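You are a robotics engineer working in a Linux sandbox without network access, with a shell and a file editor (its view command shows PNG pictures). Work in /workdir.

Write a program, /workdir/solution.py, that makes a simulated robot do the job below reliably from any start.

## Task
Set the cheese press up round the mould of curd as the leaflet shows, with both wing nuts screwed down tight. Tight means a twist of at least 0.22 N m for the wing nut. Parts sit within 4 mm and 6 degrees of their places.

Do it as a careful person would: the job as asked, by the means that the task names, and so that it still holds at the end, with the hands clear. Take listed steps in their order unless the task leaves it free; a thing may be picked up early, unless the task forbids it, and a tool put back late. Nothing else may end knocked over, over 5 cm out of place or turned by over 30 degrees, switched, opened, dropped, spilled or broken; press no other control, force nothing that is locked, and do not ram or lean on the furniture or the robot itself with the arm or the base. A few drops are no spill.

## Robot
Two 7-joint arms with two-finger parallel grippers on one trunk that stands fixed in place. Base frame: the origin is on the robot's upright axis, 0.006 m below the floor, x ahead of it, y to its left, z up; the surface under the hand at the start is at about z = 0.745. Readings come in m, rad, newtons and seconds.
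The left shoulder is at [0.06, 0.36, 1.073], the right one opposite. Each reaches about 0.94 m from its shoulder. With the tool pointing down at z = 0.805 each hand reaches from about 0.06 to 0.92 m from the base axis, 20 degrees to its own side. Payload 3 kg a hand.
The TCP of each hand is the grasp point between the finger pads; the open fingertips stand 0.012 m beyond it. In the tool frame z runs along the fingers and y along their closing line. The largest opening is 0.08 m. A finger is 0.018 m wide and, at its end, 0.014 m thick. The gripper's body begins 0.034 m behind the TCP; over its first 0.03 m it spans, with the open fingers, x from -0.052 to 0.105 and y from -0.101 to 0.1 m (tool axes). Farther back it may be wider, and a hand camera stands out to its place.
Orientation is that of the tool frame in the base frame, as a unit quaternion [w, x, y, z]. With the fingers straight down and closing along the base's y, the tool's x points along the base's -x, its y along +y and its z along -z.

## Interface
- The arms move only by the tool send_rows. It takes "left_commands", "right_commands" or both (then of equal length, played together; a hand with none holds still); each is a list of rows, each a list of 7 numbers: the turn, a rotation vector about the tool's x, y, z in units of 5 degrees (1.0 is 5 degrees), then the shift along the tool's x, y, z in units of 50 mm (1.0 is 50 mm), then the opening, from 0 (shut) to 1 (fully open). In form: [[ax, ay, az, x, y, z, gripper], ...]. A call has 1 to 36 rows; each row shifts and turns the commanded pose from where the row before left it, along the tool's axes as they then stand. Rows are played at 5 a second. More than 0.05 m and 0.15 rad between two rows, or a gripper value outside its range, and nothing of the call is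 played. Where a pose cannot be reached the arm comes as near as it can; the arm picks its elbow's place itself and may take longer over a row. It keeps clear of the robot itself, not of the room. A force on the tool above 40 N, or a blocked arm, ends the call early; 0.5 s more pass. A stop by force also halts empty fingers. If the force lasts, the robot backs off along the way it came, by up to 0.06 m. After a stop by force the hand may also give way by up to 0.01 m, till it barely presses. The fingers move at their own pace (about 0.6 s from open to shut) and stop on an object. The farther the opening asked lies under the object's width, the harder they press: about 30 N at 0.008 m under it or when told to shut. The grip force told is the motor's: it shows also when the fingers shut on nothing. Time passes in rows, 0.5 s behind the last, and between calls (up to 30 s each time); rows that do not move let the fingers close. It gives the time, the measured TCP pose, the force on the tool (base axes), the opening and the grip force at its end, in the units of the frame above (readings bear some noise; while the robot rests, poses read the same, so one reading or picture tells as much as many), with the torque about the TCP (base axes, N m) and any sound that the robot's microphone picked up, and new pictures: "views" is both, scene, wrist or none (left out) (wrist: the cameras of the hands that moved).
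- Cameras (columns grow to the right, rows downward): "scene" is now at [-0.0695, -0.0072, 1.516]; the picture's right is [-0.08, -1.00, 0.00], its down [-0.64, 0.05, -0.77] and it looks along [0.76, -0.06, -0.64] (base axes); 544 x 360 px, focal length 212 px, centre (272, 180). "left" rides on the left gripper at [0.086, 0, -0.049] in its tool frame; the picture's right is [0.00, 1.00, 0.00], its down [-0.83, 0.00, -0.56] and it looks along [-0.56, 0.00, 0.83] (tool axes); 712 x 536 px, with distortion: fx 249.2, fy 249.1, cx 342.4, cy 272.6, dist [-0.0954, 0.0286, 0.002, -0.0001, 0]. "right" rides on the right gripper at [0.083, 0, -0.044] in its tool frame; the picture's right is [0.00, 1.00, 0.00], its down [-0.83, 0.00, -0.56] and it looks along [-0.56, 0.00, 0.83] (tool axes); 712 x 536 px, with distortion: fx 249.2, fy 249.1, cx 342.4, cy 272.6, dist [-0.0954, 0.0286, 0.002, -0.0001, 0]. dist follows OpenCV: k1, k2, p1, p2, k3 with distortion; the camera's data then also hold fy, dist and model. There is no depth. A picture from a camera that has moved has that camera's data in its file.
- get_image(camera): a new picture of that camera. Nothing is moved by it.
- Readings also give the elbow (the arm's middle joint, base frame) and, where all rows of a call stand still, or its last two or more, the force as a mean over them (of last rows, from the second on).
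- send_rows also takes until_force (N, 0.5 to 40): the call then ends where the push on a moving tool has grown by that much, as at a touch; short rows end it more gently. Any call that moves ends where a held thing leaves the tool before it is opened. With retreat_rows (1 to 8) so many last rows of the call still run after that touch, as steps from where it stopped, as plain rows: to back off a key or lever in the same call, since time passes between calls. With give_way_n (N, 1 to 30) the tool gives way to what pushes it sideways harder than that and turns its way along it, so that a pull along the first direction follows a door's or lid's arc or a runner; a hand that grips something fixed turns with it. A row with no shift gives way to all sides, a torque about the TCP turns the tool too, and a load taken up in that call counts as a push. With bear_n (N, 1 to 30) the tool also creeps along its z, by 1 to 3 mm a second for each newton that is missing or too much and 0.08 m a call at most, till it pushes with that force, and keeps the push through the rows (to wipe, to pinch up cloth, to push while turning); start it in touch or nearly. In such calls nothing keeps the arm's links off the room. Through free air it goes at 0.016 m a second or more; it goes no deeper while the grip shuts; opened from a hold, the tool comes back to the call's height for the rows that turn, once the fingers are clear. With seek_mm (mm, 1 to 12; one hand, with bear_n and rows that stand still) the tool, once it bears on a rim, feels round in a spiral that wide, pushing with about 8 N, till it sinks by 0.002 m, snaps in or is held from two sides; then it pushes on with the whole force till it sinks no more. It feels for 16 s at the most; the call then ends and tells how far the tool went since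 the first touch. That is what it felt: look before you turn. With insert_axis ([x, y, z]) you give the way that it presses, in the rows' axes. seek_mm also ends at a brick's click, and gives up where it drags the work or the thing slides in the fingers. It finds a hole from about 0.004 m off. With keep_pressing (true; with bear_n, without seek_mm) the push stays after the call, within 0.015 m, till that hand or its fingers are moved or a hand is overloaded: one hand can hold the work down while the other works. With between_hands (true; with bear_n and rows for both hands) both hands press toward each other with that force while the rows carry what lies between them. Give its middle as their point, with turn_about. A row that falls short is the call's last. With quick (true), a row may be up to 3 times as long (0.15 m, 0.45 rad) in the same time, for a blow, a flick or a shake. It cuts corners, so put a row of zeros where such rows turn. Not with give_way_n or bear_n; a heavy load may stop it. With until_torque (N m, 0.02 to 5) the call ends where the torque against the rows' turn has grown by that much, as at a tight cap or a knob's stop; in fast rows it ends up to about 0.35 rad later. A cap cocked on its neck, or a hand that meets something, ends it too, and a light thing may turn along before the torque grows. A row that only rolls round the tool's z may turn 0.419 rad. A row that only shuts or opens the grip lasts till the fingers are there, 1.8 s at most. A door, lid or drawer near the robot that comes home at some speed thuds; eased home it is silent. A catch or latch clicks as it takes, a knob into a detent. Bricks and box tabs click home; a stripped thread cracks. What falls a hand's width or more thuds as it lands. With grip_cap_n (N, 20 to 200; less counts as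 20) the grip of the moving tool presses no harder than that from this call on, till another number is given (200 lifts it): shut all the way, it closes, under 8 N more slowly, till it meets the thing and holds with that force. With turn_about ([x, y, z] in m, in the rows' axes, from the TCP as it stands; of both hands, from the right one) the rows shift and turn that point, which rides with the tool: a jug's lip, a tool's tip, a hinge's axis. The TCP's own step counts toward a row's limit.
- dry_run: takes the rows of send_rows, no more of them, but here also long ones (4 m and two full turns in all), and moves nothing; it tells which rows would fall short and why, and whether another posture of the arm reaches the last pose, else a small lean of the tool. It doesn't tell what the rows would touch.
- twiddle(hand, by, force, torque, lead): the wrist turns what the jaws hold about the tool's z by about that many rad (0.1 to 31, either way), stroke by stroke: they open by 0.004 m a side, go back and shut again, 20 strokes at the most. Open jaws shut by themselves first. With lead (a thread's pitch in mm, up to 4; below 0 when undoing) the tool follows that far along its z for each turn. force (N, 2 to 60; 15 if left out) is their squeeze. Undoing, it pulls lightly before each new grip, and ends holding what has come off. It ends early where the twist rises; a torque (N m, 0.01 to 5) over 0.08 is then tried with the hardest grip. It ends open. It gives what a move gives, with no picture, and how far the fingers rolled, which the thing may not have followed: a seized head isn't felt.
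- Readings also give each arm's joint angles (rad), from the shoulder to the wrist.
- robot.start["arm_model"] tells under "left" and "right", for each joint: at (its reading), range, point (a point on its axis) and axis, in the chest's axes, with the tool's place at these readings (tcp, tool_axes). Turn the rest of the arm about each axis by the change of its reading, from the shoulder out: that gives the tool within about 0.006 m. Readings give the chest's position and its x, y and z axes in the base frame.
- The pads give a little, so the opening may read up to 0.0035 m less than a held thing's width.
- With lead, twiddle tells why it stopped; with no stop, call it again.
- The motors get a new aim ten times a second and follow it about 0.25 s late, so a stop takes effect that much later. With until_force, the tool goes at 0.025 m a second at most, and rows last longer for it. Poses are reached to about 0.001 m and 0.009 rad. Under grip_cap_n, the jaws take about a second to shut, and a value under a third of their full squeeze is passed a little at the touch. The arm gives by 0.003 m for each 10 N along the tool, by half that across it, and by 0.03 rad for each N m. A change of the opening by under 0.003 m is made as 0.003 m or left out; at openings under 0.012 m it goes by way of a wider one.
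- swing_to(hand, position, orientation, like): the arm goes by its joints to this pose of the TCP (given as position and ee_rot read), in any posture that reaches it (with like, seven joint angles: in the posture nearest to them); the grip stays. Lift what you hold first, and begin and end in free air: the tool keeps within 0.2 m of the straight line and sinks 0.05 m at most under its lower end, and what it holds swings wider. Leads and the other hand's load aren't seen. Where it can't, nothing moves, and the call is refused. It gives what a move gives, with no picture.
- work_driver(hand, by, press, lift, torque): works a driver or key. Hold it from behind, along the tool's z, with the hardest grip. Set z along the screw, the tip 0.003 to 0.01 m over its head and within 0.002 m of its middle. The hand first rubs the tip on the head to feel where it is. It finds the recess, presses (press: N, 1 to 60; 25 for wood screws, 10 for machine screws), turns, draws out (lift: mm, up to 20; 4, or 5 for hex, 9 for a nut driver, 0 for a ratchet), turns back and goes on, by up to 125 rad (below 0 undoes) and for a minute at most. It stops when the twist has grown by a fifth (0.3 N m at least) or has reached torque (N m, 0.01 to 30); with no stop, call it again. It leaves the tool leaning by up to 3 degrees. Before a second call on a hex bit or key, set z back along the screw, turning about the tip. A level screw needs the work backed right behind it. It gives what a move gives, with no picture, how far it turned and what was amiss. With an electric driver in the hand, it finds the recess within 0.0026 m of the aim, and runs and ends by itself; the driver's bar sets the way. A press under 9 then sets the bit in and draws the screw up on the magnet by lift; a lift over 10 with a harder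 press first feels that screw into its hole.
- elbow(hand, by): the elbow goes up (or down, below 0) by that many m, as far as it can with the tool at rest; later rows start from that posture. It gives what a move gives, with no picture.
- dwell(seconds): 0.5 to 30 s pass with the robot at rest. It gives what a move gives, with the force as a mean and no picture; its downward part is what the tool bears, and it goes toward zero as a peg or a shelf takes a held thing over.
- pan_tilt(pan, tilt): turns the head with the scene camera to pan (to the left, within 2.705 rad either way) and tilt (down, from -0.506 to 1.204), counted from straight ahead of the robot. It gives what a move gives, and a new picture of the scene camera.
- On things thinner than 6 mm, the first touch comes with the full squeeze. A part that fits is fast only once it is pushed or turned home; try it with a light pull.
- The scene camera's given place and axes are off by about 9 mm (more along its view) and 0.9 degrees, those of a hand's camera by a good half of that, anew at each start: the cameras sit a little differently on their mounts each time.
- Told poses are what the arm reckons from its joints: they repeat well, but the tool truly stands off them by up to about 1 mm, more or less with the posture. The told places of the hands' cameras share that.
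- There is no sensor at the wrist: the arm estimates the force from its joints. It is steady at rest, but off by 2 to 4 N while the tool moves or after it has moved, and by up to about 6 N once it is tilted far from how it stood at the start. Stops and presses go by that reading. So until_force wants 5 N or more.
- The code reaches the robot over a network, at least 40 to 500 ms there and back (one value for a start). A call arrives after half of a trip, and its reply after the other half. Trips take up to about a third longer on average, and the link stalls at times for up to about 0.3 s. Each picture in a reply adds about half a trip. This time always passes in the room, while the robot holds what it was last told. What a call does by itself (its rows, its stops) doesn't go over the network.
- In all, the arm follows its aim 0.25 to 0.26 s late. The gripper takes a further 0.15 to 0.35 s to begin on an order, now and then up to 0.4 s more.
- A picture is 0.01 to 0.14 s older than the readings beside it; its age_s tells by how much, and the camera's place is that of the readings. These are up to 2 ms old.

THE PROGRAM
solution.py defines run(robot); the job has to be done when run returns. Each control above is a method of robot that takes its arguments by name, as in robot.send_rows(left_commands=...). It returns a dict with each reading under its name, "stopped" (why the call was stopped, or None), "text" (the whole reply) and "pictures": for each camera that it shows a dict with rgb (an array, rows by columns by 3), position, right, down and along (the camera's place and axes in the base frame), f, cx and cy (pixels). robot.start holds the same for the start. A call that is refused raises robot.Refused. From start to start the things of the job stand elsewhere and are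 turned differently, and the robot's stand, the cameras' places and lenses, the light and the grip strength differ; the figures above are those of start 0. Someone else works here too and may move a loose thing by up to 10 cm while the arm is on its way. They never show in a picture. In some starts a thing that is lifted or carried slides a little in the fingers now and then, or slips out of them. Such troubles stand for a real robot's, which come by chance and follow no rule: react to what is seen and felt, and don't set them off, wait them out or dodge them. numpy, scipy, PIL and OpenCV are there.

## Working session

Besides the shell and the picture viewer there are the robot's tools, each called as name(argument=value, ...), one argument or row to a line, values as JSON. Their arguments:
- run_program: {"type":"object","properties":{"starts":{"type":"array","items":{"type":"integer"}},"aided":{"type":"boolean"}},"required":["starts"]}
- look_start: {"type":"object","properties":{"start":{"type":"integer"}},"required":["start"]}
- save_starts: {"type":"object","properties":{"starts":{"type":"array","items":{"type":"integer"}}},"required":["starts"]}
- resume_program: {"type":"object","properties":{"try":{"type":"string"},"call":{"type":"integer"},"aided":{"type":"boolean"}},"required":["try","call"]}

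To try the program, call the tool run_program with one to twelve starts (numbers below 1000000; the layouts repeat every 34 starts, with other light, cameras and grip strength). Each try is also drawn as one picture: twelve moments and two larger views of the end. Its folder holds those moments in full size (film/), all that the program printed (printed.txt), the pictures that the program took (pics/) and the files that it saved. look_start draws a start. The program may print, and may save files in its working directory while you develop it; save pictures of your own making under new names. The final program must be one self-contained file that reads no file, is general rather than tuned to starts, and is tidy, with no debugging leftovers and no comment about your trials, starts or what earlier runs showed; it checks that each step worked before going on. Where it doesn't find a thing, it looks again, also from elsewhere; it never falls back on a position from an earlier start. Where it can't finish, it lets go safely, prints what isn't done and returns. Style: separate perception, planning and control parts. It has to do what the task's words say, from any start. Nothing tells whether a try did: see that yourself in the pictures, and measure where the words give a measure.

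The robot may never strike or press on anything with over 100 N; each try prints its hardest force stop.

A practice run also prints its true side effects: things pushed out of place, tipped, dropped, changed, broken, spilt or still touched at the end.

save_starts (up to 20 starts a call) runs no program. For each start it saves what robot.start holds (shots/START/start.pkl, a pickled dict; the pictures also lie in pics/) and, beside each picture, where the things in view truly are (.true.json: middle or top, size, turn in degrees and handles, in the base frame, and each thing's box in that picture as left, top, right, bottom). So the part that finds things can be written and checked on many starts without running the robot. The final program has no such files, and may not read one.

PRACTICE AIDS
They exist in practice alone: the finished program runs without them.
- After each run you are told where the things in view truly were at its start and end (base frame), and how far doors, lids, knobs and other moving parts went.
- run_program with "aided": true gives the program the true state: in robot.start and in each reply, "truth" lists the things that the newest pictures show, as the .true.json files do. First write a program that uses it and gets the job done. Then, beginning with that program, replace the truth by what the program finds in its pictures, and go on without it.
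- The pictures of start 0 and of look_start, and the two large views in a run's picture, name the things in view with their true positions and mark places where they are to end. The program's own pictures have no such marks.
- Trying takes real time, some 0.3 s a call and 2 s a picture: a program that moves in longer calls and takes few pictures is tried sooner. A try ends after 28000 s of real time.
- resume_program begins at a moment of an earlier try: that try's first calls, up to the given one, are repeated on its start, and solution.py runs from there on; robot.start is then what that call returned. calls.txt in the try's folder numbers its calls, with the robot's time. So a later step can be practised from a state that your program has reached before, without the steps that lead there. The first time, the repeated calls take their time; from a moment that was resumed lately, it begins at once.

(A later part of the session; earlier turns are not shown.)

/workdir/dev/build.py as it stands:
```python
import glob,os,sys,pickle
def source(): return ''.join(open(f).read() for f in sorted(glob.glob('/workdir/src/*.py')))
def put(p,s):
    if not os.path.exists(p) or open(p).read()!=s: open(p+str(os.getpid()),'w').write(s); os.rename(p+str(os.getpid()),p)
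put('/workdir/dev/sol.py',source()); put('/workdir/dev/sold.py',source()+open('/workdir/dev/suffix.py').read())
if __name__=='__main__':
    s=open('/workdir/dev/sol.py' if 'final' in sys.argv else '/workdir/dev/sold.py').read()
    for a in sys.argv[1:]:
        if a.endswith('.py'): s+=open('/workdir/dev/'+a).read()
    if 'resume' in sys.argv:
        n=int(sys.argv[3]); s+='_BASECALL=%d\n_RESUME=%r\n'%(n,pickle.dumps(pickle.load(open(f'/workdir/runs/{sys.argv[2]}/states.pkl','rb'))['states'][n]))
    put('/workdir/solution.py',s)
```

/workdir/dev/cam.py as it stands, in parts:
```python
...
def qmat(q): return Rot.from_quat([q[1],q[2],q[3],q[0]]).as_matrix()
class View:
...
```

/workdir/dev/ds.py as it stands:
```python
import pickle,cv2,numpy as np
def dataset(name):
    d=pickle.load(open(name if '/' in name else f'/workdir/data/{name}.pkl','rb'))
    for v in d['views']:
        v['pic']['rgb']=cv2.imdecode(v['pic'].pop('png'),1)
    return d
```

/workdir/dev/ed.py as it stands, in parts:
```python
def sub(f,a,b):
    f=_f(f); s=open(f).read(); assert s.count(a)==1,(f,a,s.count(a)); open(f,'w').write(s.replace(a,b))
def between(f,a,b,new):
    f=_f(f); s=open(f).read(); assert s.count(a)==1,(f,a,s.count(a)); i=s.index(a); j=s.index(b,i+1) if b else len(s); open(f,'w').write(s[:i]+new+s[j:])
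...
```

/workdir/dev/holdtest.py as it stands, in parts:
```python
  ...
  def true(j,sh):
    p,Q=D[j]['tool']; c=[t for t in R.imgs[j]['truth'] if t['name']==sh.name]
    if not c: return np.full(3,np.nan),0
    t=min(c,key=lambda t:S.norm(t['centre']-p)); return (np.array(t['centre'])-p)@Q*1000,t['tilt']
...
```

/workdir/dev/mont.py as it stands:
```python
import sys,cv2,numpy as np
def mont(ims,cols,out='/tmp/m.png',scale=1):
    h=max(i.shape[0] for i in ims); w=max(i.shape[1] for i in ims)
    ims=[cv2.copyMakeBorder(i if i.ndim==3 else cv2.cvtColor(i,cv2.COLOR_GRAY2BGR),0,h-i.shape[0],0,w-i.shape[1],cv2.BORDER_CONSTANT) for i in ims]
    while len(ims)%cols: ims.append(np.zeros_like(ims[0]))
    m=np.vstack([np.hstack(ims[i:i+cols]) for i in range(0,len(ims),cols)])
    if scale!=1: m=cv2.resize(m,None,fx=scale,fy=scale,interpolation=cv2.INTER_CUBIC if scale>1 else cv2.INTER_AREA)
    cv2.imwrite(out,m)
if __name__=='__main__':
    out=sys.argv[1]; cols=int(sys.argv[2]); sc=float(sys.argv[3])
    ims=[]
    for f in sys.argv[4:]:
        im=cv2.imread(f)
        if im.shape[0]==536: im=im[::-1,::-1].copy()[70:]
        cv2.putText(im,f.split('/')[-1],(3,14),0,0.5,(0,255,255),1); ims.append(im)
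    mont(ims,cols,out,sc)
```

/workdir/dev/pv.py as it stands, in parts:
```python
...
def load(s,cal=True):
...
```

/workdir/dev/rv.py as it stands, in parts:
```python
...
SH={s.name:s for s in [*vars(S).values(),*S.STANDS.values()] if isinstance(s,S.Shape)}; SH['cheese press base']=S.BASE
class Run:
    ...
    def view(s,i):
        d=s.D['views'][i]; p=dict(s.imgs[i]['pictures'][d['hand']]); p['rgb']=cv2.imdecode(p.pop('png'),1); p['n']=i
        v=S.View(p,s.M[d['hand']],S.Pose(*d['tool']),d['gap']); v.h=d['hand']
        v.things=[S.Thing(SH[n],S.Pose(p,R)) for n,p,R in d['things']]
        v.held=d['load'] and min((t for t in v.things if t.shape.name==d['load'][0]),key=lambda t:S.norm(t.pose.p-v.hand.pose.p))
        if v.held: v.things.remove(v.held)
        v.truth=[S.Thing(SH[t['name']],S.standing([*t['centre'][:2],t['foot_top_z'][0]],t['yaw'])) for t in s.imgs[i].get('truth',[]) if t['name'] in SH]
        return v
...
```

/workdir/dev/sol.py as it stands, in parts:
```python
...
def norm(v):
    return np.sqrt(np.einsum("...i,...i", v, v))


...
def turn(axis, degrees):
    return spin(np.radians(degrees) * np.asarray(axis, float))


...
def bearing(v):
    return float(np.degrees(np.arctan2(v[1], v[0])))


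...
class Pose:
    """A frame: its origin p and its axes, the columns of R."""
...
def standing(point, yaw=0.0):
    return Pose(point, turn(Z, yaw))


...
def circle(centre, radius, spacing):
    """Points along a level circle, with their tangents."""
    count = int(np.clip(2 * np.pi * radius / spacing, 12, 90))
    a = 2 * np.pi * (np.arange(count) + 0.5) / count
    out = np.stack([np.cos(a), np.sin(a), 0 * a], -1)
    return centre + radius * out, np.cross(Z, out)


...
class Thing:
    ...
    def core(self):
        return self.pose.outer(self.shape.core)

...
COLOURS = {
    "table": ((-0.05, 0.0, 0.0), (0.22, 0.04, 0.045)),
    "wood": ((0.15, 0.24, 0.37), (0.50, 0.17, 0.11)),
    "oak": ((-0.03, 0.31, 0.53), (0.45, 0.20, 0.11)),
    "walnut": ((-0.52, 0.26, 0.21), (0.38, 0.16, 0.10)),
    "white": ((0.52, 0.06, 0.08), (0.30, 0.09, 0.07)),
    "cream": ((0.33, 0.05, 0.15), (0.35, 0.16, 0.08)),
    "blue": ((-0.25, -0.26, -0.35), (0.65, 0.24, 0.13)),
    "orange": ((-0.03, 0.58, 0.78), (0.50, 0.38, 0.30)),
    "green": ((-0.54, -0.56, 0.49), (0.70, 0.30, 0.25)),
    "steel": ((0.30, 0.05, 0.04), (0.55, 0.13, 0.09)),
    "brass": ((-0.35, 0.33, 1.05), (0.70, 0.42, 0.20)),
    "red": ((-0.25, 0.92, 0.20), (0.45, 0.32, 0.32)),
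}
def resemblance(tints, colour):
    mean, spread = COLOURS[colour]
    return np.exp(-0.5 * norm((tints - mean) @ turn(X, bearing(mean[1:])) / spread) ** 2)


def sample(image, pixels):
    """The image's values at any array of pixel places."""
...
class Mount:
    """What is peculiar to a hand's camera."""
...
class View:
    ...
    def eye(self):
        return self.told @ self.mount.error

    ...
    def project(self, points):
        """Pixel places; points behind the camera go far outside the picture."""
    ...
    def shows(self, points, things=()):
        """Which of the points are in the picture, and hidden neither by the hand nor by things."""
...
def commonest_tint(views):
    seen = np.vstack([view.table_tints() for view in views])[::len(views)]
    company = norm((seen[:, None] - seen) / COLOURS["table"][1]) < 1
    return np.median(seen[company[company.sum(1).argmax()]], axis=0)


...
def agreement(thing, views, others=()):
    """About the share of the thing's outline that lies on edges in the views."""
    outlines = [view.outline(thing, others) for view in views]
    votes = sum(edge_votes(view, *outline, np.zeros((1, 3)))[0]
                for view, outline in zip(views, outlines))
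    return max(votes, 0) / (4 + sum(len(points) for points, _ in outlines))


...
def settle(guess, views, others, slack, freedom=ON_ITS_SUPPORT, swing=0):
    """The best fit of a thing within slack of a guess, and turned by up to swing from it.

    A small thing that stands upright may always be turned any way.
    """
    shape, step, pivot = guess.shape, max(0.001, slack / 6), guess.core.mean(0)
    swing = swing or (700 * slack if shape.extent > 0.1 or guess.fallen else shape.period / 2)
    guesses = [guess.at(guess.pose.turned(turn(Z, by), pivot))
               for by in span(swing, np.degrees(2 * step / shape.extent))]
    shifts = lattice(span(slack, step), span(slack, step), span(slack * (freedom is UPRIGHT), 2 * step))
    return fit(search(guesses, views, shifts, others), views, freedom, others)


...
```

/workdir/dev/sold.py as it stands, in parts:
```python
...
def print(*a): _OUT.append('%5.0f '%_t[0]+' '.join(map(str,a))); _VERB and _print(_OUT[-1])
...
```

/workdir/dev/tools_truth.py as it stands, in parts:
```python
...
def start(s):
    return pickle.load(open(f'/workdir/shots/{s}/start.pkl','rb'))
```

```bash
cd /workdir && cat src/b_shapes.py; ls dev; cat dev/t2.py; cat dev/tints.py
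```

```text
# =====================================================================================
# The shapes of the things
# =====================================================================================

ROD_X = 0.088
ROD_TOP = 0.246
BASE_TOP = 0.030
NUT_DOWN = 0.2315  # the level of a nut that meets its washer
PITCH = 0.00125
BOARD_TOP = 0.008
PEDESTAL_TOP = 0.018
PAD_MIDDLE = 0.005  # beyond the TCP


def bar_shape(name, height, colour, holes):
    return Shape(name, [Box((0.2196, 0.0356, height - 0.0004), (0, 0, height / 2), colour)],
                 [((x, 0, height), 0.005 if x else 0.0045) for x in holes], period=180)


THREADS = Shape("threads", [Cylinder(0.0038, ROD_TOP - 0.014, ROD_TOP - 0.0008, "steel", x=x)
                            for x in (-ROD_X, ROD_X)],
                [((x, 0, ROD_TOP), 0.0031) for x in (-ROD_X, ROD_X)], period=180)
CENTRE_HOLE = Shape("centre hole", [Box((0.12, 0.0356, 0.0156), (0, 0, 0.2203), "walnut")],
                    [((0, 0, 0.2283), 0.0045)], period=180)
IRONWORK = Shape("rods and ring",
                 [*THREADS.solids,
                  *(Cylinder(radius, BASE_TOP, top, "steel", x=x) for x in (-ROD_X, ROD_X)
                    for radius, top in ((0.004, ROD_TOP - 0.021), (0.008, BASE_TOP + 0.0015)))],
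                 [*THREADS.rings, ((0, 0, 0.036), 0.0675)], period=180)
BASE = Shape("press base",
             [Box((0.238, 0.148, 0.0278), (0, 0, BASE_TOP / 2), "wood"), *IRONWORK.solids],
             IRONWORK.rings, period=180, crispness=0.65)
BOARD = Shape("fittings board", [Box((0.199, 0.199, 0.0074), (0, 0, BOARD_TOP / 2), "oak")],
              period=90)
LEAFLET = Shape("leaflet", [Box((0.42, 0.002, 0.297), (0, -0.028, 0.1325), "white",
                                turn(X, -27))],
                period=360, mark=Box((0.42, 0.02, 0.01), (0, -0.085, 0.005), "white"))
TRAY = Shape("whey tray", [Cylinder(0.0619, 0.001, 0.0235, "blue")], [((0, 0, 0.0235), 0.0581)])
MOULD = Shape("cheese mould", [Cylinder(0.045, 0.001, 0.0795, "cream")], [((0, 0, 0.0795), 0.0414)])
FOLLOWER = Shape("follower disc", [Cylinder(0.0401, 0.0005, 0.0095, "orange"),
                                   Cylinder(0.0108, 0.0095, 0.0308, "orange")])
PUSHER = Shape("pusher block", [Cylinder(0.020, 0, 0.0594, "wood")], [((0, 0, 0), 0.0125)])
PRESSURE_BAR = bar_shape("pressure bar", 0.018, "wood", (-ROD_X, ROD_X))
TOP_BAR = bar_shape("top bar", 0.016, "walnut", (-ROD_X, 0, ROD_X))
BARS = (PRESSURE_BAR, TOP_BAR)
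SPRING = Shape("press spring", [Cylinder(0.0099, 0.0022, 0.0387, "green")],
               [((0, 0, level), 0.0063) for level in (0.0022, 0.0387)], crispness=0.66)
WASHER = Shape("steel washer", [Cylinder(0.0119, 0.0023, 0.0027, "steel")],
               [((0, 0, 0.0027), 0.0046)])
WING = np.array([(8.3, 4.2), (18.4, 9.5), (19.3, 18.6), (17.5, 21.4), (13.0, 21.7), (9.8, 18.7),
                 (7.2, 11.1)]) / 1000
NUT = Shape("wing nut", [Cylinder(0.0088, 0.0003, 0.0108, "brass"),
                         *(Plate(WING * [side, 1], 0.0037, "brass") for side in (-1, 1))],
            [((0, 0, 0.0108), 0.0047)], period=180, crispness=0.52)
PIN = Shape("gauge pin", [Cylinder(0.0079, 0.0683, 0.0817, "red"),
                          Cylinder(0.0035, 0, 0.068, "brass")], crispness=0.42)
FENCE = Shape("end of the known room", [Box((0.8, 0.2, 1.0), (0, -0.1, 0.5))])
SWEEP = Shape("room for a hand that turns a nut", [Cylinder(0.17, 0.02, 0.6)])
STANDS = {PIN: Shape("socket", [Cylinder(0.010, 0, 0.026)]),
          SPRING: Shape("peg", [Cylinder(0.004, 0, 0.026)]),
          WASHER: Shape("pedestal", [Cylinder(0.007, -0.010, -0.001), Cylinder(0.002, 0, 0.005)])}

# The attitudes in which a part may come to rest when it has fallen over.
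ON_ITS_SIDE = turn(X, 90)
FALLS = {**dict.fromkeys((MOULD, PUSHER, SPRING, PIN), [ON_ITS_SIDE]),
         NUT: [turn(X, 126), *(ON_ITS_SIDE @ turn(Z, roll) for roll in (-20, 0, 20))]}


@dataclass(frozen=True)
class Step:
    """A part's place in the press."""

    shape: Shape
    x: float  # along the base
    level: float  # of the part's foot above the table
    entry: float  # the level from which it has to be let straight down
    guide: Shape = IRONWORK  # the thing that it is aimed by
    guide_level: float = 0.0

    def place(self, base_pose):
        return base_pose @ Pose((self.x, 0, self.level))


def on_both_rods(shape, level):
    return [Step(shape, x, level, ROD_TOP, THREADS) for x in (-ROD_X, ROD_X)]


STEPS = [Step(TRAY, 0, 0.031, 0.039),
         Step(MOULD, 0, 0.035, 0.055),
         Step(FOLLOWER, 0, 0.085, 0.115, MOULD, 0.035),
         Step(PUSHER, 0, 0.095, 0.117, FOLLOWER, 0.085),
         Step(PRESSURE_BAR, 0, 0.155, ROD_TOP, THREADS),
         *on_both_rods(SPRING, 0.173),
         Step(TOP_BAR, 0, 0.213, ROD_TOP, THREADS),
         *on_both_rods(WASHER, 0.229),
         *on_both_rods(NUT, 0.239),
         Step(PIN, 0, 0.173, 0.229, CENTRE_HOLE)]


armchk.py
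ba0.py
ba1.py
build.py
cal.pkl
cam.py
cams.pkl
col.py
corr0l.npy
corr0r.npy
cov.py
dims.py
droptest.py
ds.py
dsum
ed.py
elb.py
exp1.py
fall2.py
falltest.py
fing.py
holdtest.py
inject.py
leaflets.pkl
lg
lib0.py
lint.py
mont.py
mounts.pkl
nutset.py
pintest.py
plantest.py
pv.py
rel.py
reloc.py
replay.py
resttest.py
rodtest.py
rolltest.py
rv.py
sb
slides.py
sol.py
sold.py
steadytest.py
suffix.py
t1.py
t2.py
t3.py
t4.py
t5.py
t6.py
tints.pkl
tints.py
tl
tmpf.py
tools_truth.py
top.py
tscene.py
vload.py
why.py
from pv import *
o0=S.sighting
def sg(g,*a):
    f=o0(g,*a)
    if not sc.log or sc.log[-1][0] is not g.shape: sc.log.append((g.shape,[]))
    sc.log[-1][1].append(f); return f
S.sighting=sg
for s in map(int,sys.argv[1:]):
    V,M,T=load(s); sc=S.Scene(.74); sc.log=[]; t0=time.time(); SV=[v for v in V if v.tag=='survey']; miss=sc.take_stock(S.LARGE_THINGS,SV)+sc.take_stock(S.FITTINGS,[V[11]]+V[18:],sc.all(S.BOARD)[0])
    print(s,'%.0fs'%(time.time()-t0),miss,'dT %.1f'%(1000*(sc.table-min(t.pose.p[2] for t in T))),end=' ')
    for sh,f in sc.log:
        o=[];bad=0
        for q,t in f:
            c=min((x for x in T if x.shape is sh),key=lambda x:S.norm(x.pose.p-t.pose.p));e=S.norm((c.pose.p-t.pose.p)[:2])*1000;a=S.wrap(t.pose.yaw-c.pose.yaw,sh.period) if sh.period else 0
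            if t in sc.things: o.append('%d'%(100*q)+('/%.0fmm'%e if e>2.5 else '')+('/%.0f°'%a if abs(a)>3 else ''))
            elif e>10: bad=max(bad,q)
            elif sh.name in miss: o.append('LOW%.2f'%q)
        print(sh.name.split()[-1][:3],*o,'(%d)'%(100*bad),end=' ')
    print(flush=True)
from rv import *
import os
D=pickle.load(open('tints.pkl','rb')) if os.path.exists('tints.pkl') else {}
for r in sys.argv[1:]:
  R=Run(r); out=[]
  for i in range(R.n):
    v=R.view(i); T=[t for t,x in zip(v.truth,[x for x in R.imgs[i].get('truth',[]) if x['name'] in SH]) if x['tilt']<3 and t.shape is not S.LEAFLET]
    for t in T:
        core=t.pose.outer(t.shape.core); sh=v.shows(core,[x for x in T if x is not t]); d=S.norm(v.eye.p-t.middle)
        if sh.mean()>.4 and d<min(.55,22*t.shape.extent): out.append((t.shape.name,t.shape.mark.colour,i,d,S.sample(v.tints,v.project(core[sh]))-v.grey))
  D[r]=out
pickle.dump(D,open('tints.pkl','wb'))
ims=[]
for c in S.COLOURS:
    im=np.full((400,400,3),255,np.uint8); X=[(k,x) for k,r in enumerate(D) for x in D[r] if x[1]==c]
    if not X: continue
    sc=130 if c in('orange','green','brass','red') else 260
    m,s=np.array(S.COLOURS[c][0]),np.array(S.COLOURS[c][1]); o=np.array([200,200])-sc*m[1:]*[1,-1]*.7; P=lambda t:tuple((o+sc*np.array([t[1],-t[2]])).astype(int))
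    for g in np.arange(-2,2,.25): cv2.line(im,P((0,g,-3)),P((0,g,3)),(220,)*3 if g else (0,0,0)); cv2.line(im,P((0,-3,g)),P((0,3,g)),(220,)*3 if g else (0,0,0))
    for k,x in X: cv2.circle(im,P(np.median(x[4],0)),2,[int(q) for q in np.random.default_rng(k).integers(0,230,3)],-1)
    b=[np.median(x[4][:,0]) for k,x in X]; cv2.putText(im,c+' b %.2f %.2f %.2f'%tuple(np.percentile(b,[2,50,98])),(3,15),0,.55,(0,0,0))
    cv2.circle(im,P(m),5,(0,0,255),2); ims.append(im)
mont(ims,4)
```

```bash
cd /workdir/dev && cat rv.py pv.py | head -120; cat ed.py; ls ../shots | wc -l; ls ../shots/900 ../shots/900/pics; python -c "
import json;d=json.load(open('../shots/900/pics/000_left.true.json'));print(json.dumps(d)[:1500])"; ls ../runs 2>/dev/null | head -100; ls ..
```

```text
"R=Run('013_start2'); v=R.view(i) (v.things, v.held, v.truth); offline access to a try's pictures"
import build, sol as S, numpy as np, pickle, glob, cv2, sys, time
from mont import mont
from pv import draw
np.set_printoptions(precision=2,suppress=True,linewidth=200)
SH={s.name:s for s in [*vars(S).values(),*S.STANDS.values()] if isinstance(s,S.Shape)}; SH['cheese press base']=S.BASE
class Run:
    def __init__(s,r):
        s.dir=sorted(glob.glob(f'/workdir/runs/*{r}'))[-1]; s.L=pickle.load(open(s.dir+'/log.pkl','rb')); s.D=pickle.load(open(s.dir+'/states.pkl','rb'))
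        s.imgs=[r for n,k,r in s.L if n=='get_image']; s.M={h:S.Mount(S.Pose(*m)) for h,m in s.D['mounts'].items()}; s.n=len(s.D['views'])
        st=[*s.D['states'].values(),{}][0]
        for i,(h,m) in enumerate(s.M.items()):
            if 'places' in st: m.place=S.Pose(*st['places'][i]); continue
            P=[v.hand.pose.inverse()@v.told for v in map(s.view,range(10)) if v.h==h]; m.place=S.Pose(np.mean([q.p for q in P],0),S.Rotation.from_matrix([q.R for q in P]).mean().as_matrix())
        for h,m in s.M.items(): m.grey=s.D['greys'][h] if 'greys' in s.D else S.commonest_tint([v for v in map(s.view,range(10)) if v.h==h])
    def view(s,i):
        d=s.D['views'][i]; p=dict(s.imgs[i]['pictures'][d['hand']]); p['rgb']=cv2.imdecode(p.pop('png'),1); p['n']=i
        v=S.View(p,s.M[d['hand']],S.Pose(*d['tool']),d['gap']); v.h=d['hand']
        v.things=[S.Thing(SH[n],S.Pose(p,R)) for n,p,R in d['things']]
        v.held=d['load'] and min((t for t in v.things if t.shape.name==d['load'][0]),key=lambda t:S.norm(t.pose.p-v.hand.pose.p))
        if v.held: v.things.remove(v.held)
        v.truth=[S.Thing(SH[t['name']],S.standing([*t['centre'][:2],t['foot_top_z'][0]],t['yaw'])) for t in s.imgs[i].get('truth',[]) if t['name'] in SH]
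        return v
    def scene(s,i):
        sc=S.Scene(.74); sc.things=s.view(i).things; sc.table=sc.base.pose.p[2]; st=list(s.D['states'].values()); sc.bounds=st[0]['bounds'] if st else None; return sc
def of(T,sh): return [t for t in T if t.shape is sh]
import build, sol as S, numpy as np, pickle, time, sys, cv2
from ds import dataset; from cam import qmat; from mont import mont
np.set_printoptions(precision=2,suppress=True,linewidth=200)
SH={s.name:s for s in vars(S).values() if isinstance(s,S.Shape)}; SH['cheese press base']=S.BASE
def things(T): return [S.Thing(SH[t['name']],S.standing([*t['centre'][:2],t['foot_top_z'][0]],t['yaw'])) for t in T if t['name'] in SH]
def load(s,cal=True):
    d=dataset(f'a{s}'); M={h:S.Mount(S.Pose()) for h in ('left','right')}; V=[]
    for v in d['views'][1:]:
        h=v['cam'];st=v['state']; x=S.View(v['pic'],M[h],S.Pose(st[h+'_position'],qmat(st[h+'_ee_rot'])),.08); x.tag=v['tag'];x.h=h;V.append(x)
    if cal:
        E=pickle.load(open('cal.pkl','rb'))
        for h in M: M[h].error=S.Pose(*E[s,h])
    for h in M: M[h].grey=S.commonest_tint([v for v in V if v.h==h and v.tag=='survey'])
    return V,M,things(d['truth'])
def draw(v,T,others=(),zoom=2,crop=None,col=(0,0,255)):
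    im=v.picture['rgb'][:,:,::-1].astype(np.uint8);o=np.zeros(2,int)
    if crop:
        c=v.project(T[0].middle if len(crop)==2 else crop[2]); o=np.clip(c-np.array(crop[:2])/2,0,v.size-crop[:2]).astype(int); im=im[o[1]:o[1]+crop[1],o[0]:o[0]+crop[0]]
    im=cv2.resize(im,None,fx=zoom,fy=zoom,interpolation=cv2.INTER_CUBIC)
    for t in T:
        for q in v.project(v.outline(t,[x for x in others if x is not t])[0]): cv2.circle(im,tuple(np.round((q-o+.5)*zoom-.5).astype(int)),1,getattr(t,'col',col),-1)
    return im[::-1,::-1].copy()
if __name__=='__main__':
    O=pickle.load(open('mounts.pkl','rb'));E={}
    for s in range(12):
        V,M,T=load(s,False)
        for h in M:
            t0=time.time();q=S.calibrate([v for v in V if v.h==h and v.tag=='survey']);e=M[h].error;o=O[s,h];E[s,h]=(e.p,e.R)
            print(s,h[0],'%.2f'%q,(e.p-o[3:])*1000,np.degrees(S.rotvec(e.R)-o[:3]),'%.1fs'%(time.time()-t0),end=' | ' if h=='left' else '\n')
    pickle.dump(E,open('cal.pkl','wb'))
def sub(f,a,b):
    f=_f(f); s=open(f).read(); assert s.count(a)==1,(f,a,s.count(a)); open(f,'w').write(s.replace(a,b))
def between(f,a,b,new):
    f=_f(f); s=open(f).read(); assert s.count(a)==1,(f,a,s.count(a)); i=s.index(a); j=s.index(b,i+1) if b else len(s); open(f,'w').write(s[:i]+new+s[j:])
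import glob
def _f(f): return f if '/' in f else glob.glob('/workdir/src/'+f+'_*')[0]
54
../shots/900:
pics
start.pkl

../shots/900/pics:
000_left.json
000_left.png
000_left.true.json
000_right.json
000_right.png
000_right.true.json
000_scene.json
000_scene.png
000_scene.true.json
{"time_s": 0.0, "things": [{"name": "cheese press base", "centre": [0.697, 0.076, 0.87], "size": [0.24, 0.15, 0.246], "yaw": -65.0, "tilt": 0, "foot_top_z": [0.747, 0.993], "box": [212, 196, 372, 367]}, {"name": "whey tray", "centre": [0.628, 0.292, 0.759], "size": [0.124, 0.124, 0.024], "yaw": -82.0, "tilt": 0, "foot_top_z": [0.747, 0.771], "box": [382, 186, 463, 264]}, {"name": "cheese mould", "centre": [0.797, 0.333, 0.787], "size": [0.09, 0.09, 0.08], "yaw": -84.0, "tilt": 0, "foot_top_z": [0.747, 0.827], "box": [403, 285, 462, 348]}, {"name": "follower disc", "centre": [0.76, 0.465, 0.763], "size": [0.081, 0.081, 0.032], "yaw": -80.0, "tilt": 0, "foot_top_z": [0.747, 0.779], "box": [472, 272, 516, 307]}, {"name": "pusher block", "centre": [0.657, 0.415, 0.777], "size": [0.04, 0.04, 0.06], "yaw": -65.0, "tilt": 0, "foot_top_z": [0.747, 0.807], "box": [474, 231, 516, 269]}, {"name": "pressure bar", "centre": [0.855, 0.071, 0.756], "size": [0.22, 0.036, 0.018], "yaw": -88.0, "tilt": 0, "foot_top_z": [0.747, 0.765], "box": [245, 314, 350, 334]}, {"name": "gauge pin", "centre": [0.818, -0.316, 0.796], "size": [0.016, 0.016, 0.082], "yaw": -84.0, "tilt": 0, "foot_top_z": [0.755, 0.837], "box": [88, 314, 117, 340]}, {"name": "press spring", "centre": [0.803, -0.177, 0.775], "size": [0.019, 0.019, 0.04], "yaw": -84.0, "tilt": 0, "foot_top_z": [0.755, 0.795], "box": [164, 300, 185, 321]}, {"name": "press spring", "centre": [0.811, -0.246, 0.775], "size": [0.019, 0.019, 0.04], "ya
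003_start0
004_start0
005_start0
006_start1
007_start0
008_start1
009_start0
009_start1
009_start10
009_start11
009_start2
009_start3
009_start4
009_start5
009_start6
009_start7
009_start8
009_start9
010_start5
011_start1
012_start1
013_start1
013_start2
013_start3
013_start4
014_start0
014_start2
014_start4
014_start5
015_start0
015_start2
015_start4
015_start5
016_start0
016_start2
016_start4
016_start5
017_start0
017_start2
017_start4
018_start0
019_start0
020_start0
021_start1
021_start10
021_start11
021_start12
021_start13
021_start14
021_start3
021_start5
021_start6
021_start7
021_start8
021_start9
022_start1
022_start11
022_start6
022_start7
022_start8
022_start9
023_start10
023_start11
023_start13
023_start14
023_start15
023_start16
023_start17
023_start18
023_start19
023_start3
023_start4
023_start5
data
dev
pics
runs
shots
solution.py
src
start0
```

```bash
cd /workdir/dev && python - <<'E'
from ed import *
sub('d','''    shape, step, pivot = guess.shape, max(0.001, slack / 6), guess.core.mean(0)
''','''    shape, pivot = guess.shape, guess.core.mean(0)
    pixel = min(norm(view.eye.p - pivot) / view.focal[0] for view in views)
    step = max(0.001, min(2 * pixel, slack / 6))
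''')
E
cat > shott.py <<'E'
from rv import *
import json,os
from cam import qmat
out=[]
for s in sorted(map(int,os.listdir('../shots'))):
    st=pickle.load(open(f'../shots/{s}/start.pkl','rb'))
    for h in('left','right'):
        m=S.Mount(S.Pose()); v=S.View(st['pictures'][h],m,S.Pose(st[h+'_position'],qmat(st[h+'_ee_rot'])),.08)
        try: m.grey=S.commonest_tint([v])
        except Exception as e: print(s,h,e); continue
        T=[S.Thing(SH[t['name']],S.standing([*t['centre'][:2],t['foot_top_z'][0]],t['yaw'])) for t in json.load(open(f'../shots/{s}/pics/000_{h}.true.json'))['things'] if t['name'] in SH]
        for t in T:
            if t.shape is S.LEAFLET: continue
            d=S.norm(v.eye.p-t.middle)
            if d>min(.55,16*t.shape.extent): continue
            O=[x for x in T if x is not t]
            if v.shows(t.core,O).mean()<.5: continue
            t=S.settle(t,[v],O,.012,swing=1); sh=v.shows(t.core,O)
            if sh.mean()<.4: continue
            out.append((s,h,t.shape.name,t.shape.mark.colour,d,S.agreement(t,[v],O)/t.shape.crispness,S.sample(v.tints,v.project(t.core[sh]))-v.grey))
pickle.dump(out,open('shott.pkl','wb'))
E
time python shott.py; cat > shott2.py <<'E'
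from rv import *
D=pickle.load(open('shott.pkl','rb')); ims=[]
for n in sorted({x[2] for x in D}):
    X=[x for x in D if x[2]==n and x[5]>.6]
    if not X: continue
    c=X[0][3]; L=[((S.resemblance(x[6],c)*(1-S.resemblance(x[6],'table')*(c!='steel'))).mean(),x[0],x[1][0],np.median(x[6],0)) for x in X]; L.sort(key=S.first)
    print(n,len(X),'med %.2f'%L[len(L)//2][0],np.median([l[3] for l in L],0),*['| %.2f %d%s %s'%l for l in L[:4]])
    im=np.full((400,400,3),255,np.uint8); sc=130 if c in('orange','green','brass','red') else 300
    m,s=np.array(S.COLOURS[c][0]),np.array(S.COLOURS[c][1]); o=np.array([200,200])-sc*m[1:]*[1,-1]*.7; P=lambda t:tuple((o+sc*np.array([t[1],-t[2]])).astype(int))
    for g in np.arange(-2,2,.25): cv2.line(im,P((0,g,-3)),P((0,g,3)),(220,)*3 if g else (0,0,0)); cv2.line(im,P((0,-3,g)),P((0,3,g)),(220,)*3 if g else (0,0,0))
    for l in L: cv2.circle(im,P(l[3]),3,(255,0,0) if l[2]=='l' else (0,140,0),-1)
    for a in np.arange(0,6.3,.05): cv2.circle(im,P(m+S.turn(S.X,S.bearing(m[1:]))@(s*[0,np.cos(a),np.sin(a)])),1,(0,0,255),-1)
    cv2.putText(im,n+' b %.2f %.2f %.2f'%tuple(np.percentile([l[3][0] for l in L],[0,50,100])),(3,15),0,.55,(0,0,0)); ims.append(im)
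mont(ims,4)
E
python shott2.py
```

```text
cheese mould 50 med 0.69 [0.37 0.06 0.08] | 0.54 2l [0.51 0.09 0.07] | 0.56 29l [0.49 0.09 0.1 ] | 0.57 912l [0.08 0.06 0.1 ] | 0.59 905l [0.15 0.07 0.14]
fittings board 54 med 0.66 [-0.06  0.33  0.5 ] | 0.19 17r [-0.04  0.42  0.34] | 0.20 919r [-0.23  0.42  0.36] | 0.26 916l [-0.05  0.34  0.76] | 0.27 18r [0.14 0.36 0.34]
follower disc 48 med 0.64 [0.13 0.53 0.56] | 0.30 33l [0.33 0.52 0.28] | 0.34 919l [0.1  0.5  0.29] | 0.34 902l [0.25 0.47 0.27] | 0.35 909l [0.03 0.57 0.3 ]
gauge pin 49 med 0.71 [-0.28  0.9   0.08] | 0.37 902r [-0.28  1.05 -0.2 ] | 0.39 32r [-0.4   0.96  0.6 ] | 0.43 917r [-0.21  1.13 -0.14] | 0.44 904r [-0.39  0.96 -0.16]
press base 105 med 0.71 [0.32 0.22 0.34] | 0.33 918r [0.47 0.05 0.34] | 0.47 23l [0.3  0.19 0.49] | 0.47 908l [0.27 0.21 0.5 ] | 0.48 903r [0.35 0.26 0.23]
pressure bar 41 med 0.73 [0.15 0.26 0.41] | 0.20 908l [0.21 0.27 0.67] | 0.45 33l [0.18 0.35 0.3 ] | 0.52 916l [0.31 0.34 0.5 ] | 0.55 0l [0.03 0.24 0.5 ]
pusher block 51 med 0.76 [0.09 0.24 0.34] | 0.38 20l [0.02 0.36 0.27] | 0.42 909l [-0.03  0.28  0.22] | 0.43 33l [0.31 0.28 0.21] | 0.49 4l [0.24 0.21 0.51]
top bar 25 med 0.56 [-0.58  0.34  0.22] | 0.27 33r [-0.53  0.4   0.13] | 0.29 17r [-0.55  0.39  0.15] | 0.35 25r [-0.75  0.31  0.33] | 0.38 916r [-0.33  0.37  0.16]
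whey tray 53 med 0.79 [-0.28 -0.31 -0.38] | 0.42 20l [-0.4  -0.45 -0.37] | 0.47 19l [-0.39 -0.46 -0.41] | 0.50 910l [-0.46 -0.41 -0.33] | 0.51 17l [-0.48 -0.44 -0.48]
wing nut 5 med 0.43 [-0.4   0.53  0.91] | 0.40 17r [-0.41  0.57  0.92] | 0.41 17r [-0.46  0.53  0.91] | 0.43 12r [-0.4   0.53  0.88] | 0.76 903r [-0.19  0.36  0.84]
real	0m14.637s
user	0m14.012s
sys	0m0.392s
```

View /tmp/m.png

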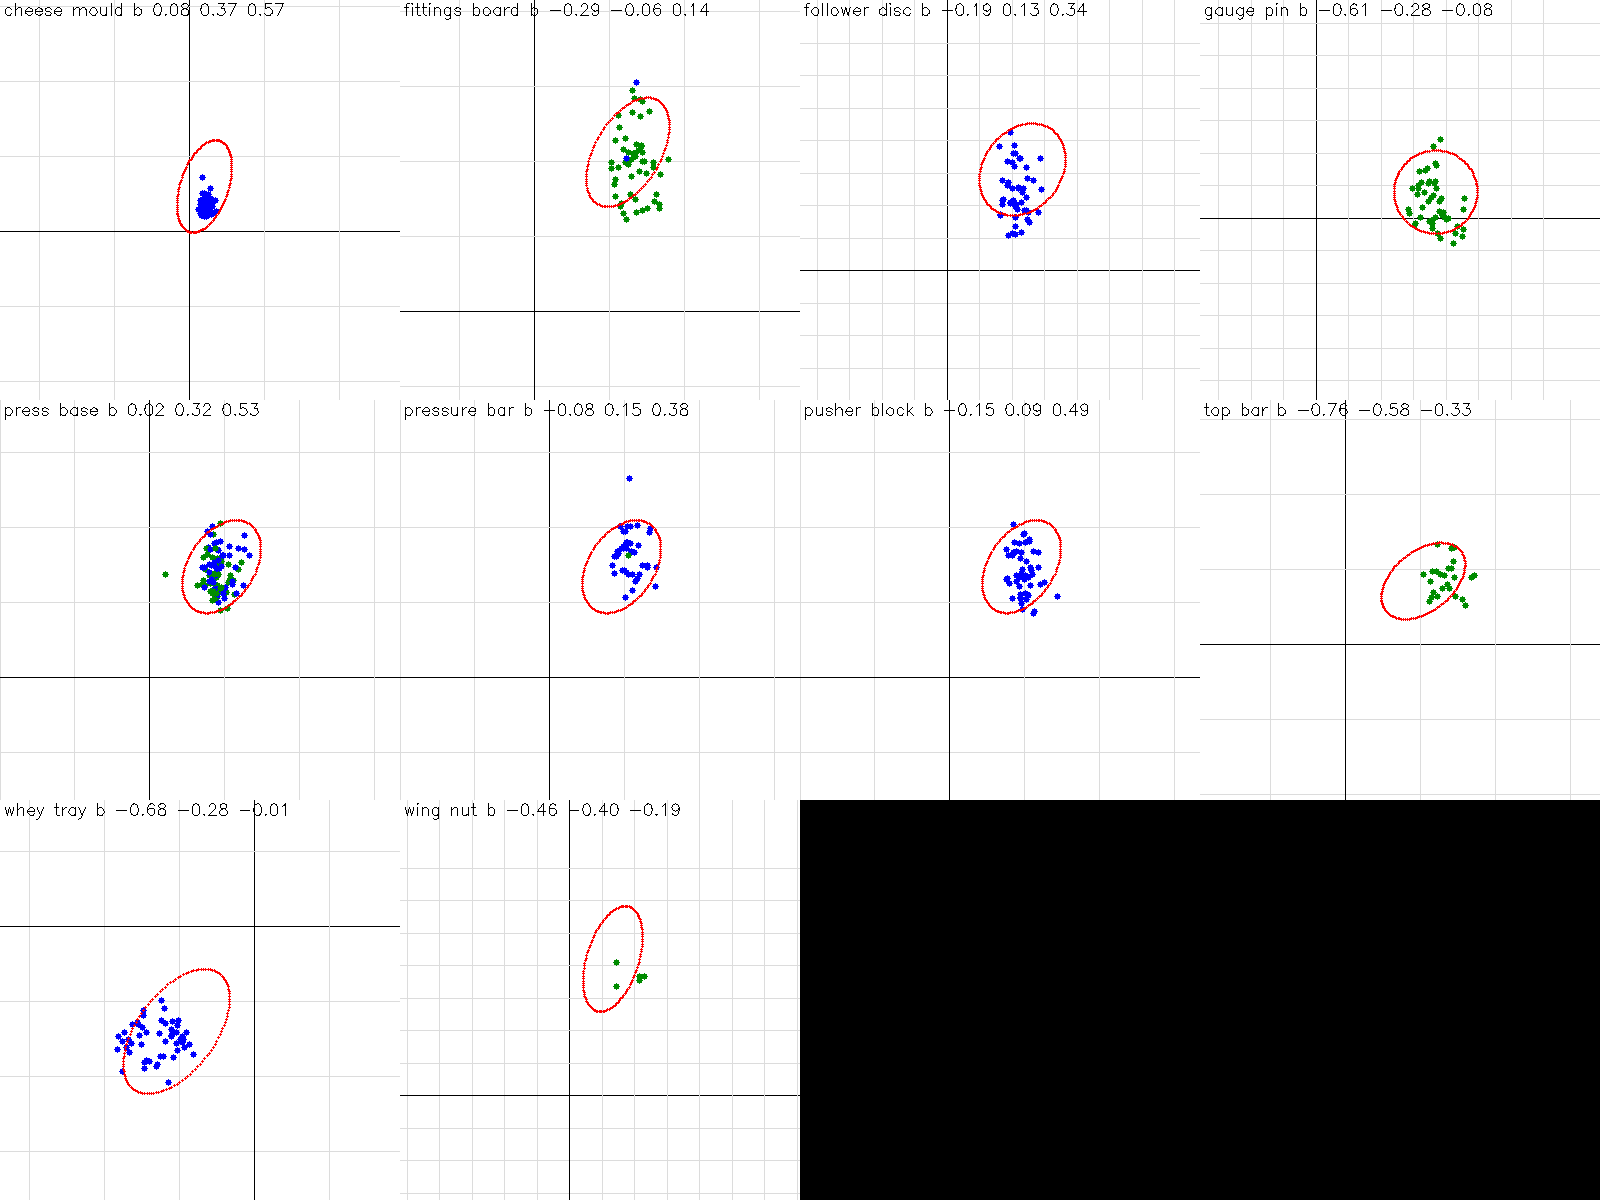

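```bash
cd /workdir/dev && python - <<'E'
from ed import *
between('c','    "wood": ((','    "white"','''    "wood": ((0.15, 0.24, 0.37), (0.50, 0.18, 0.13)),
    "oak": ((-0.05, 0.34, 0.52), (0.45, 0.22, 0.16)),
    "walnut": ((-0.55, 0.31, 0.22), (0.38, 0.17, 0.13)),
''')
sub('c','"blue": ((-0.25, -0.26, -0.35), (0.65, 0.24, 0.13))','"blue": ((-0.25, -0.29, -0.36), (0.65, 0.24, 0.15))')
sub('c','"orange": ((-0.03, 0.58, 0.78), (0.50, 0.38, 0.30))','"orange": ((0.03, 0.57, 0.68), (0.50, 0.40, 0.34))')
sub('c','"brass": ((-0.35, 0.33, 1.05), (0.70, 0.42, 0.20))','"brass": ((-0.35, 0.36, 1.03), (0.70, 0.42, 0.23))')
sub('c','"red": ((-0.25, 0.92, 0.20), (0.45, 0.32, 0.32))','"red": ((-0.25, 0.93, 0.15), (0.45, 0.32, 0.38))')
s=open('shott2.py').read()
s=s.replace("ims=[]\n","""ims=[]
for r,X in pickle.load(open('tints.pkl','rb')).items():
    for n in {x[0] for x in X}:
        Y=[x for x in X if x[0]==n]
        for x in Y[::len(Y)//4+1]: D.append((int(r.split('start')[1]),'x',n,x[1],x[3],1,x[4]))
""",1).replace("(0,140,0),-1)","(0,140,0) if l[2]=='r' else (90,90,90),-1)").replace("P(l[3]),3","P(l[3]),2")
open('shott2.py','w').write(s)
E
python -c "
import pickle;print(list(pickle.load(open('tints.pkl','rb'))))"; python shott2.py
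```

```text
['015_start0', '015_start2', '015_start4', '015_start5', '013_start1', '013_start3', 'a0', 'a1', 'a2', 'a3', 'a4', 'a5', 'a6', 'a7', 'a8', 'a9', 'a10', 'a11']Traceback (most recent call last):
  File "/workdir/dev/shott2.py", line 6, in <module>
    for x in Y[::len(Y)//4+1]: D.append((int(r.split('start')[1]),'x',n,x[1],x[3],1,x[4]))
                                             ~~~~~~~~~~~~~~~~^^^
IndexError: list index out of range
```

View /tmp/m.png

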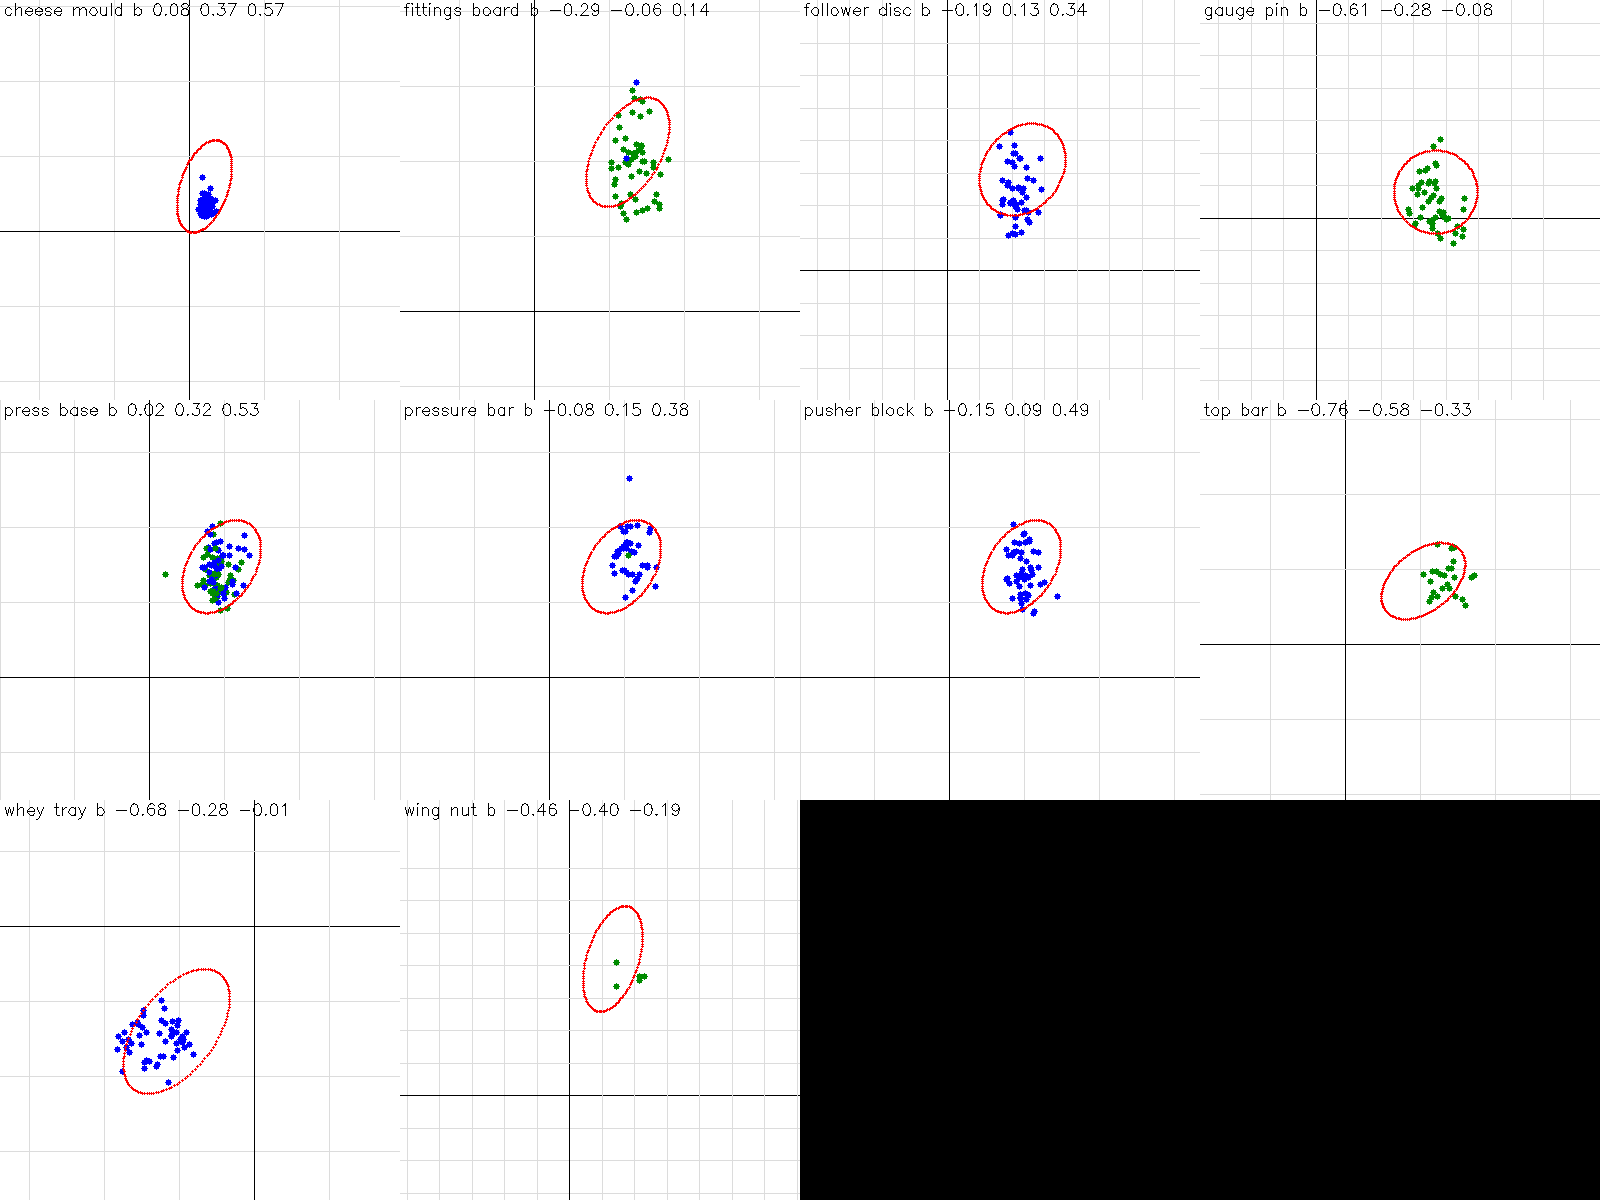

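```bash
cd /workdir/dev && time python tints.py $(ls ../runs | grep ^023) 022_start6 022_start7 022_start8 022_start9 && sed -i "s/int(r.split('start')\[1\])/int(r.replace('start','a').split('a')[1])/" shott2.py && python shott2.py
```

```text
cheese mould 182 med 0.66 [0.36 0.06 0.08] | 0.21 13x [0.23 0.19 0.16] | 0.22 15x [-0.14  0.1   0.33] | 0.29 15x [0.14 0.21 0.35] | 0.32 3x [0.5  0.08 0.07]
fittings board 180 med 0.77 [-0.03  0.32  0.53] | 0.01 11x [0.72 0.03 0.03] | 0.07 19x [0.33 0.03 0.01] | 0.27 16x [-0.18  0.04  0.04] | 0.32 916l [-0.05  0.34  0.76]
follower disc 173 med 0.69 [0.03 0.58 0.7 ] | 0.10 0x [-0.1   0.57  1.5 ] | 0.12 0x [-0.09  0.58  1.44] | 0.22 6x [-0.38  0.57  1.27] | 0.27 6x [-0.48  0.56  1.27]
gauge pin 171 med 0.70 [-0.27  0.92  0.15] | 0.18 16x [-0.21  0.27  0.12] | 0.32 9x [-0.21  1.37 -0.13] | 0.34 9x [-0.29  1.36 -0.13] | 0.35 9x [-0.42  1.42 -0.12]
press base 241 med 0.72 [0.3  0.22 0.32] | 0.39 918r [0.47 0.05 0.34] | 0.50 15x [-0.32  0.22  0.32] | 0.50 8x [0.43 0.22 0.48] | 0.52 16x [0.15 0.23 0.21]
press spring 134 med 0.72 [-0.53 -0.57  0.48] | 0.08 17x [-0.86  0.08  0.1 ] | 0.30 0x [-0.46 -0.95  0.38] | 0.33 14x [-0.82 -0.96  0.62] | 0.46 14x [-0.5  -0.77  0.65]
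pressure bar 177 med 0.79 [0.17 0.26 0.4 ] | 0.25 908l [0.21 0.27 0.67] | 0.44 14x [0.31 0.22 0.56] | 0.48 3x [0.1  0.14 0.25] | 0.49 17x [-0.09  0.37  0.31]
pusher block 180 med 0.76 [0.13 0.25 0.34] | 0.01 11x [0.05 0.   0.01] | 0.02 11x [ 0.18  0.   -0.02] | 0.05 0x [-0.91  0.21  0.12] | 0.23 4x [0.04 0.28 0.66]
steel washer 109 med 0.79 [0.41 0.04 0.03] | 0.08 18x [-0.24  0.18  0.44] | 0.12 10x [-0.3   0.18  0.3 ] | 0.16 4x [-0.25  0.14  0.32] | 0.17 11x [-0.58  0.09  0.16]
top bar 154 med 0.70 [-0.54  0.3   0.23] | 0.28 2x [-0.11  0.17  0.07] | 0.31 11x [-0.11  0.18  0.11] | 0.35 16x [-0.31  0.23  0.07] | 0.39 17x [-0.25  0.27  0.06]
whey tray 189 med 0.73 [-0.29 -0.28 -0.36] | 0.16 3x [0.   0.04 0.01] | 0.31 5x [-1.04 -0.13 -0.26] | 0.33 2x [-0.19 -0.05 -0.17] | 0.37 0x [-1.01 -0.15 -0.29]
wing nut 137 med 0.67 [-0.27  0.31  0.88] | 0.28 4x [-0.09  0.26  1.46] | 0.29 14x [-0.86  0.56  1.64] | 0.29 4x [-0.58  0.28  1.56] | 0.37 4x [-0.36  0.29  1.51]
real	1m17.437s
user	1m15.991s
sys	0m1.368s
```

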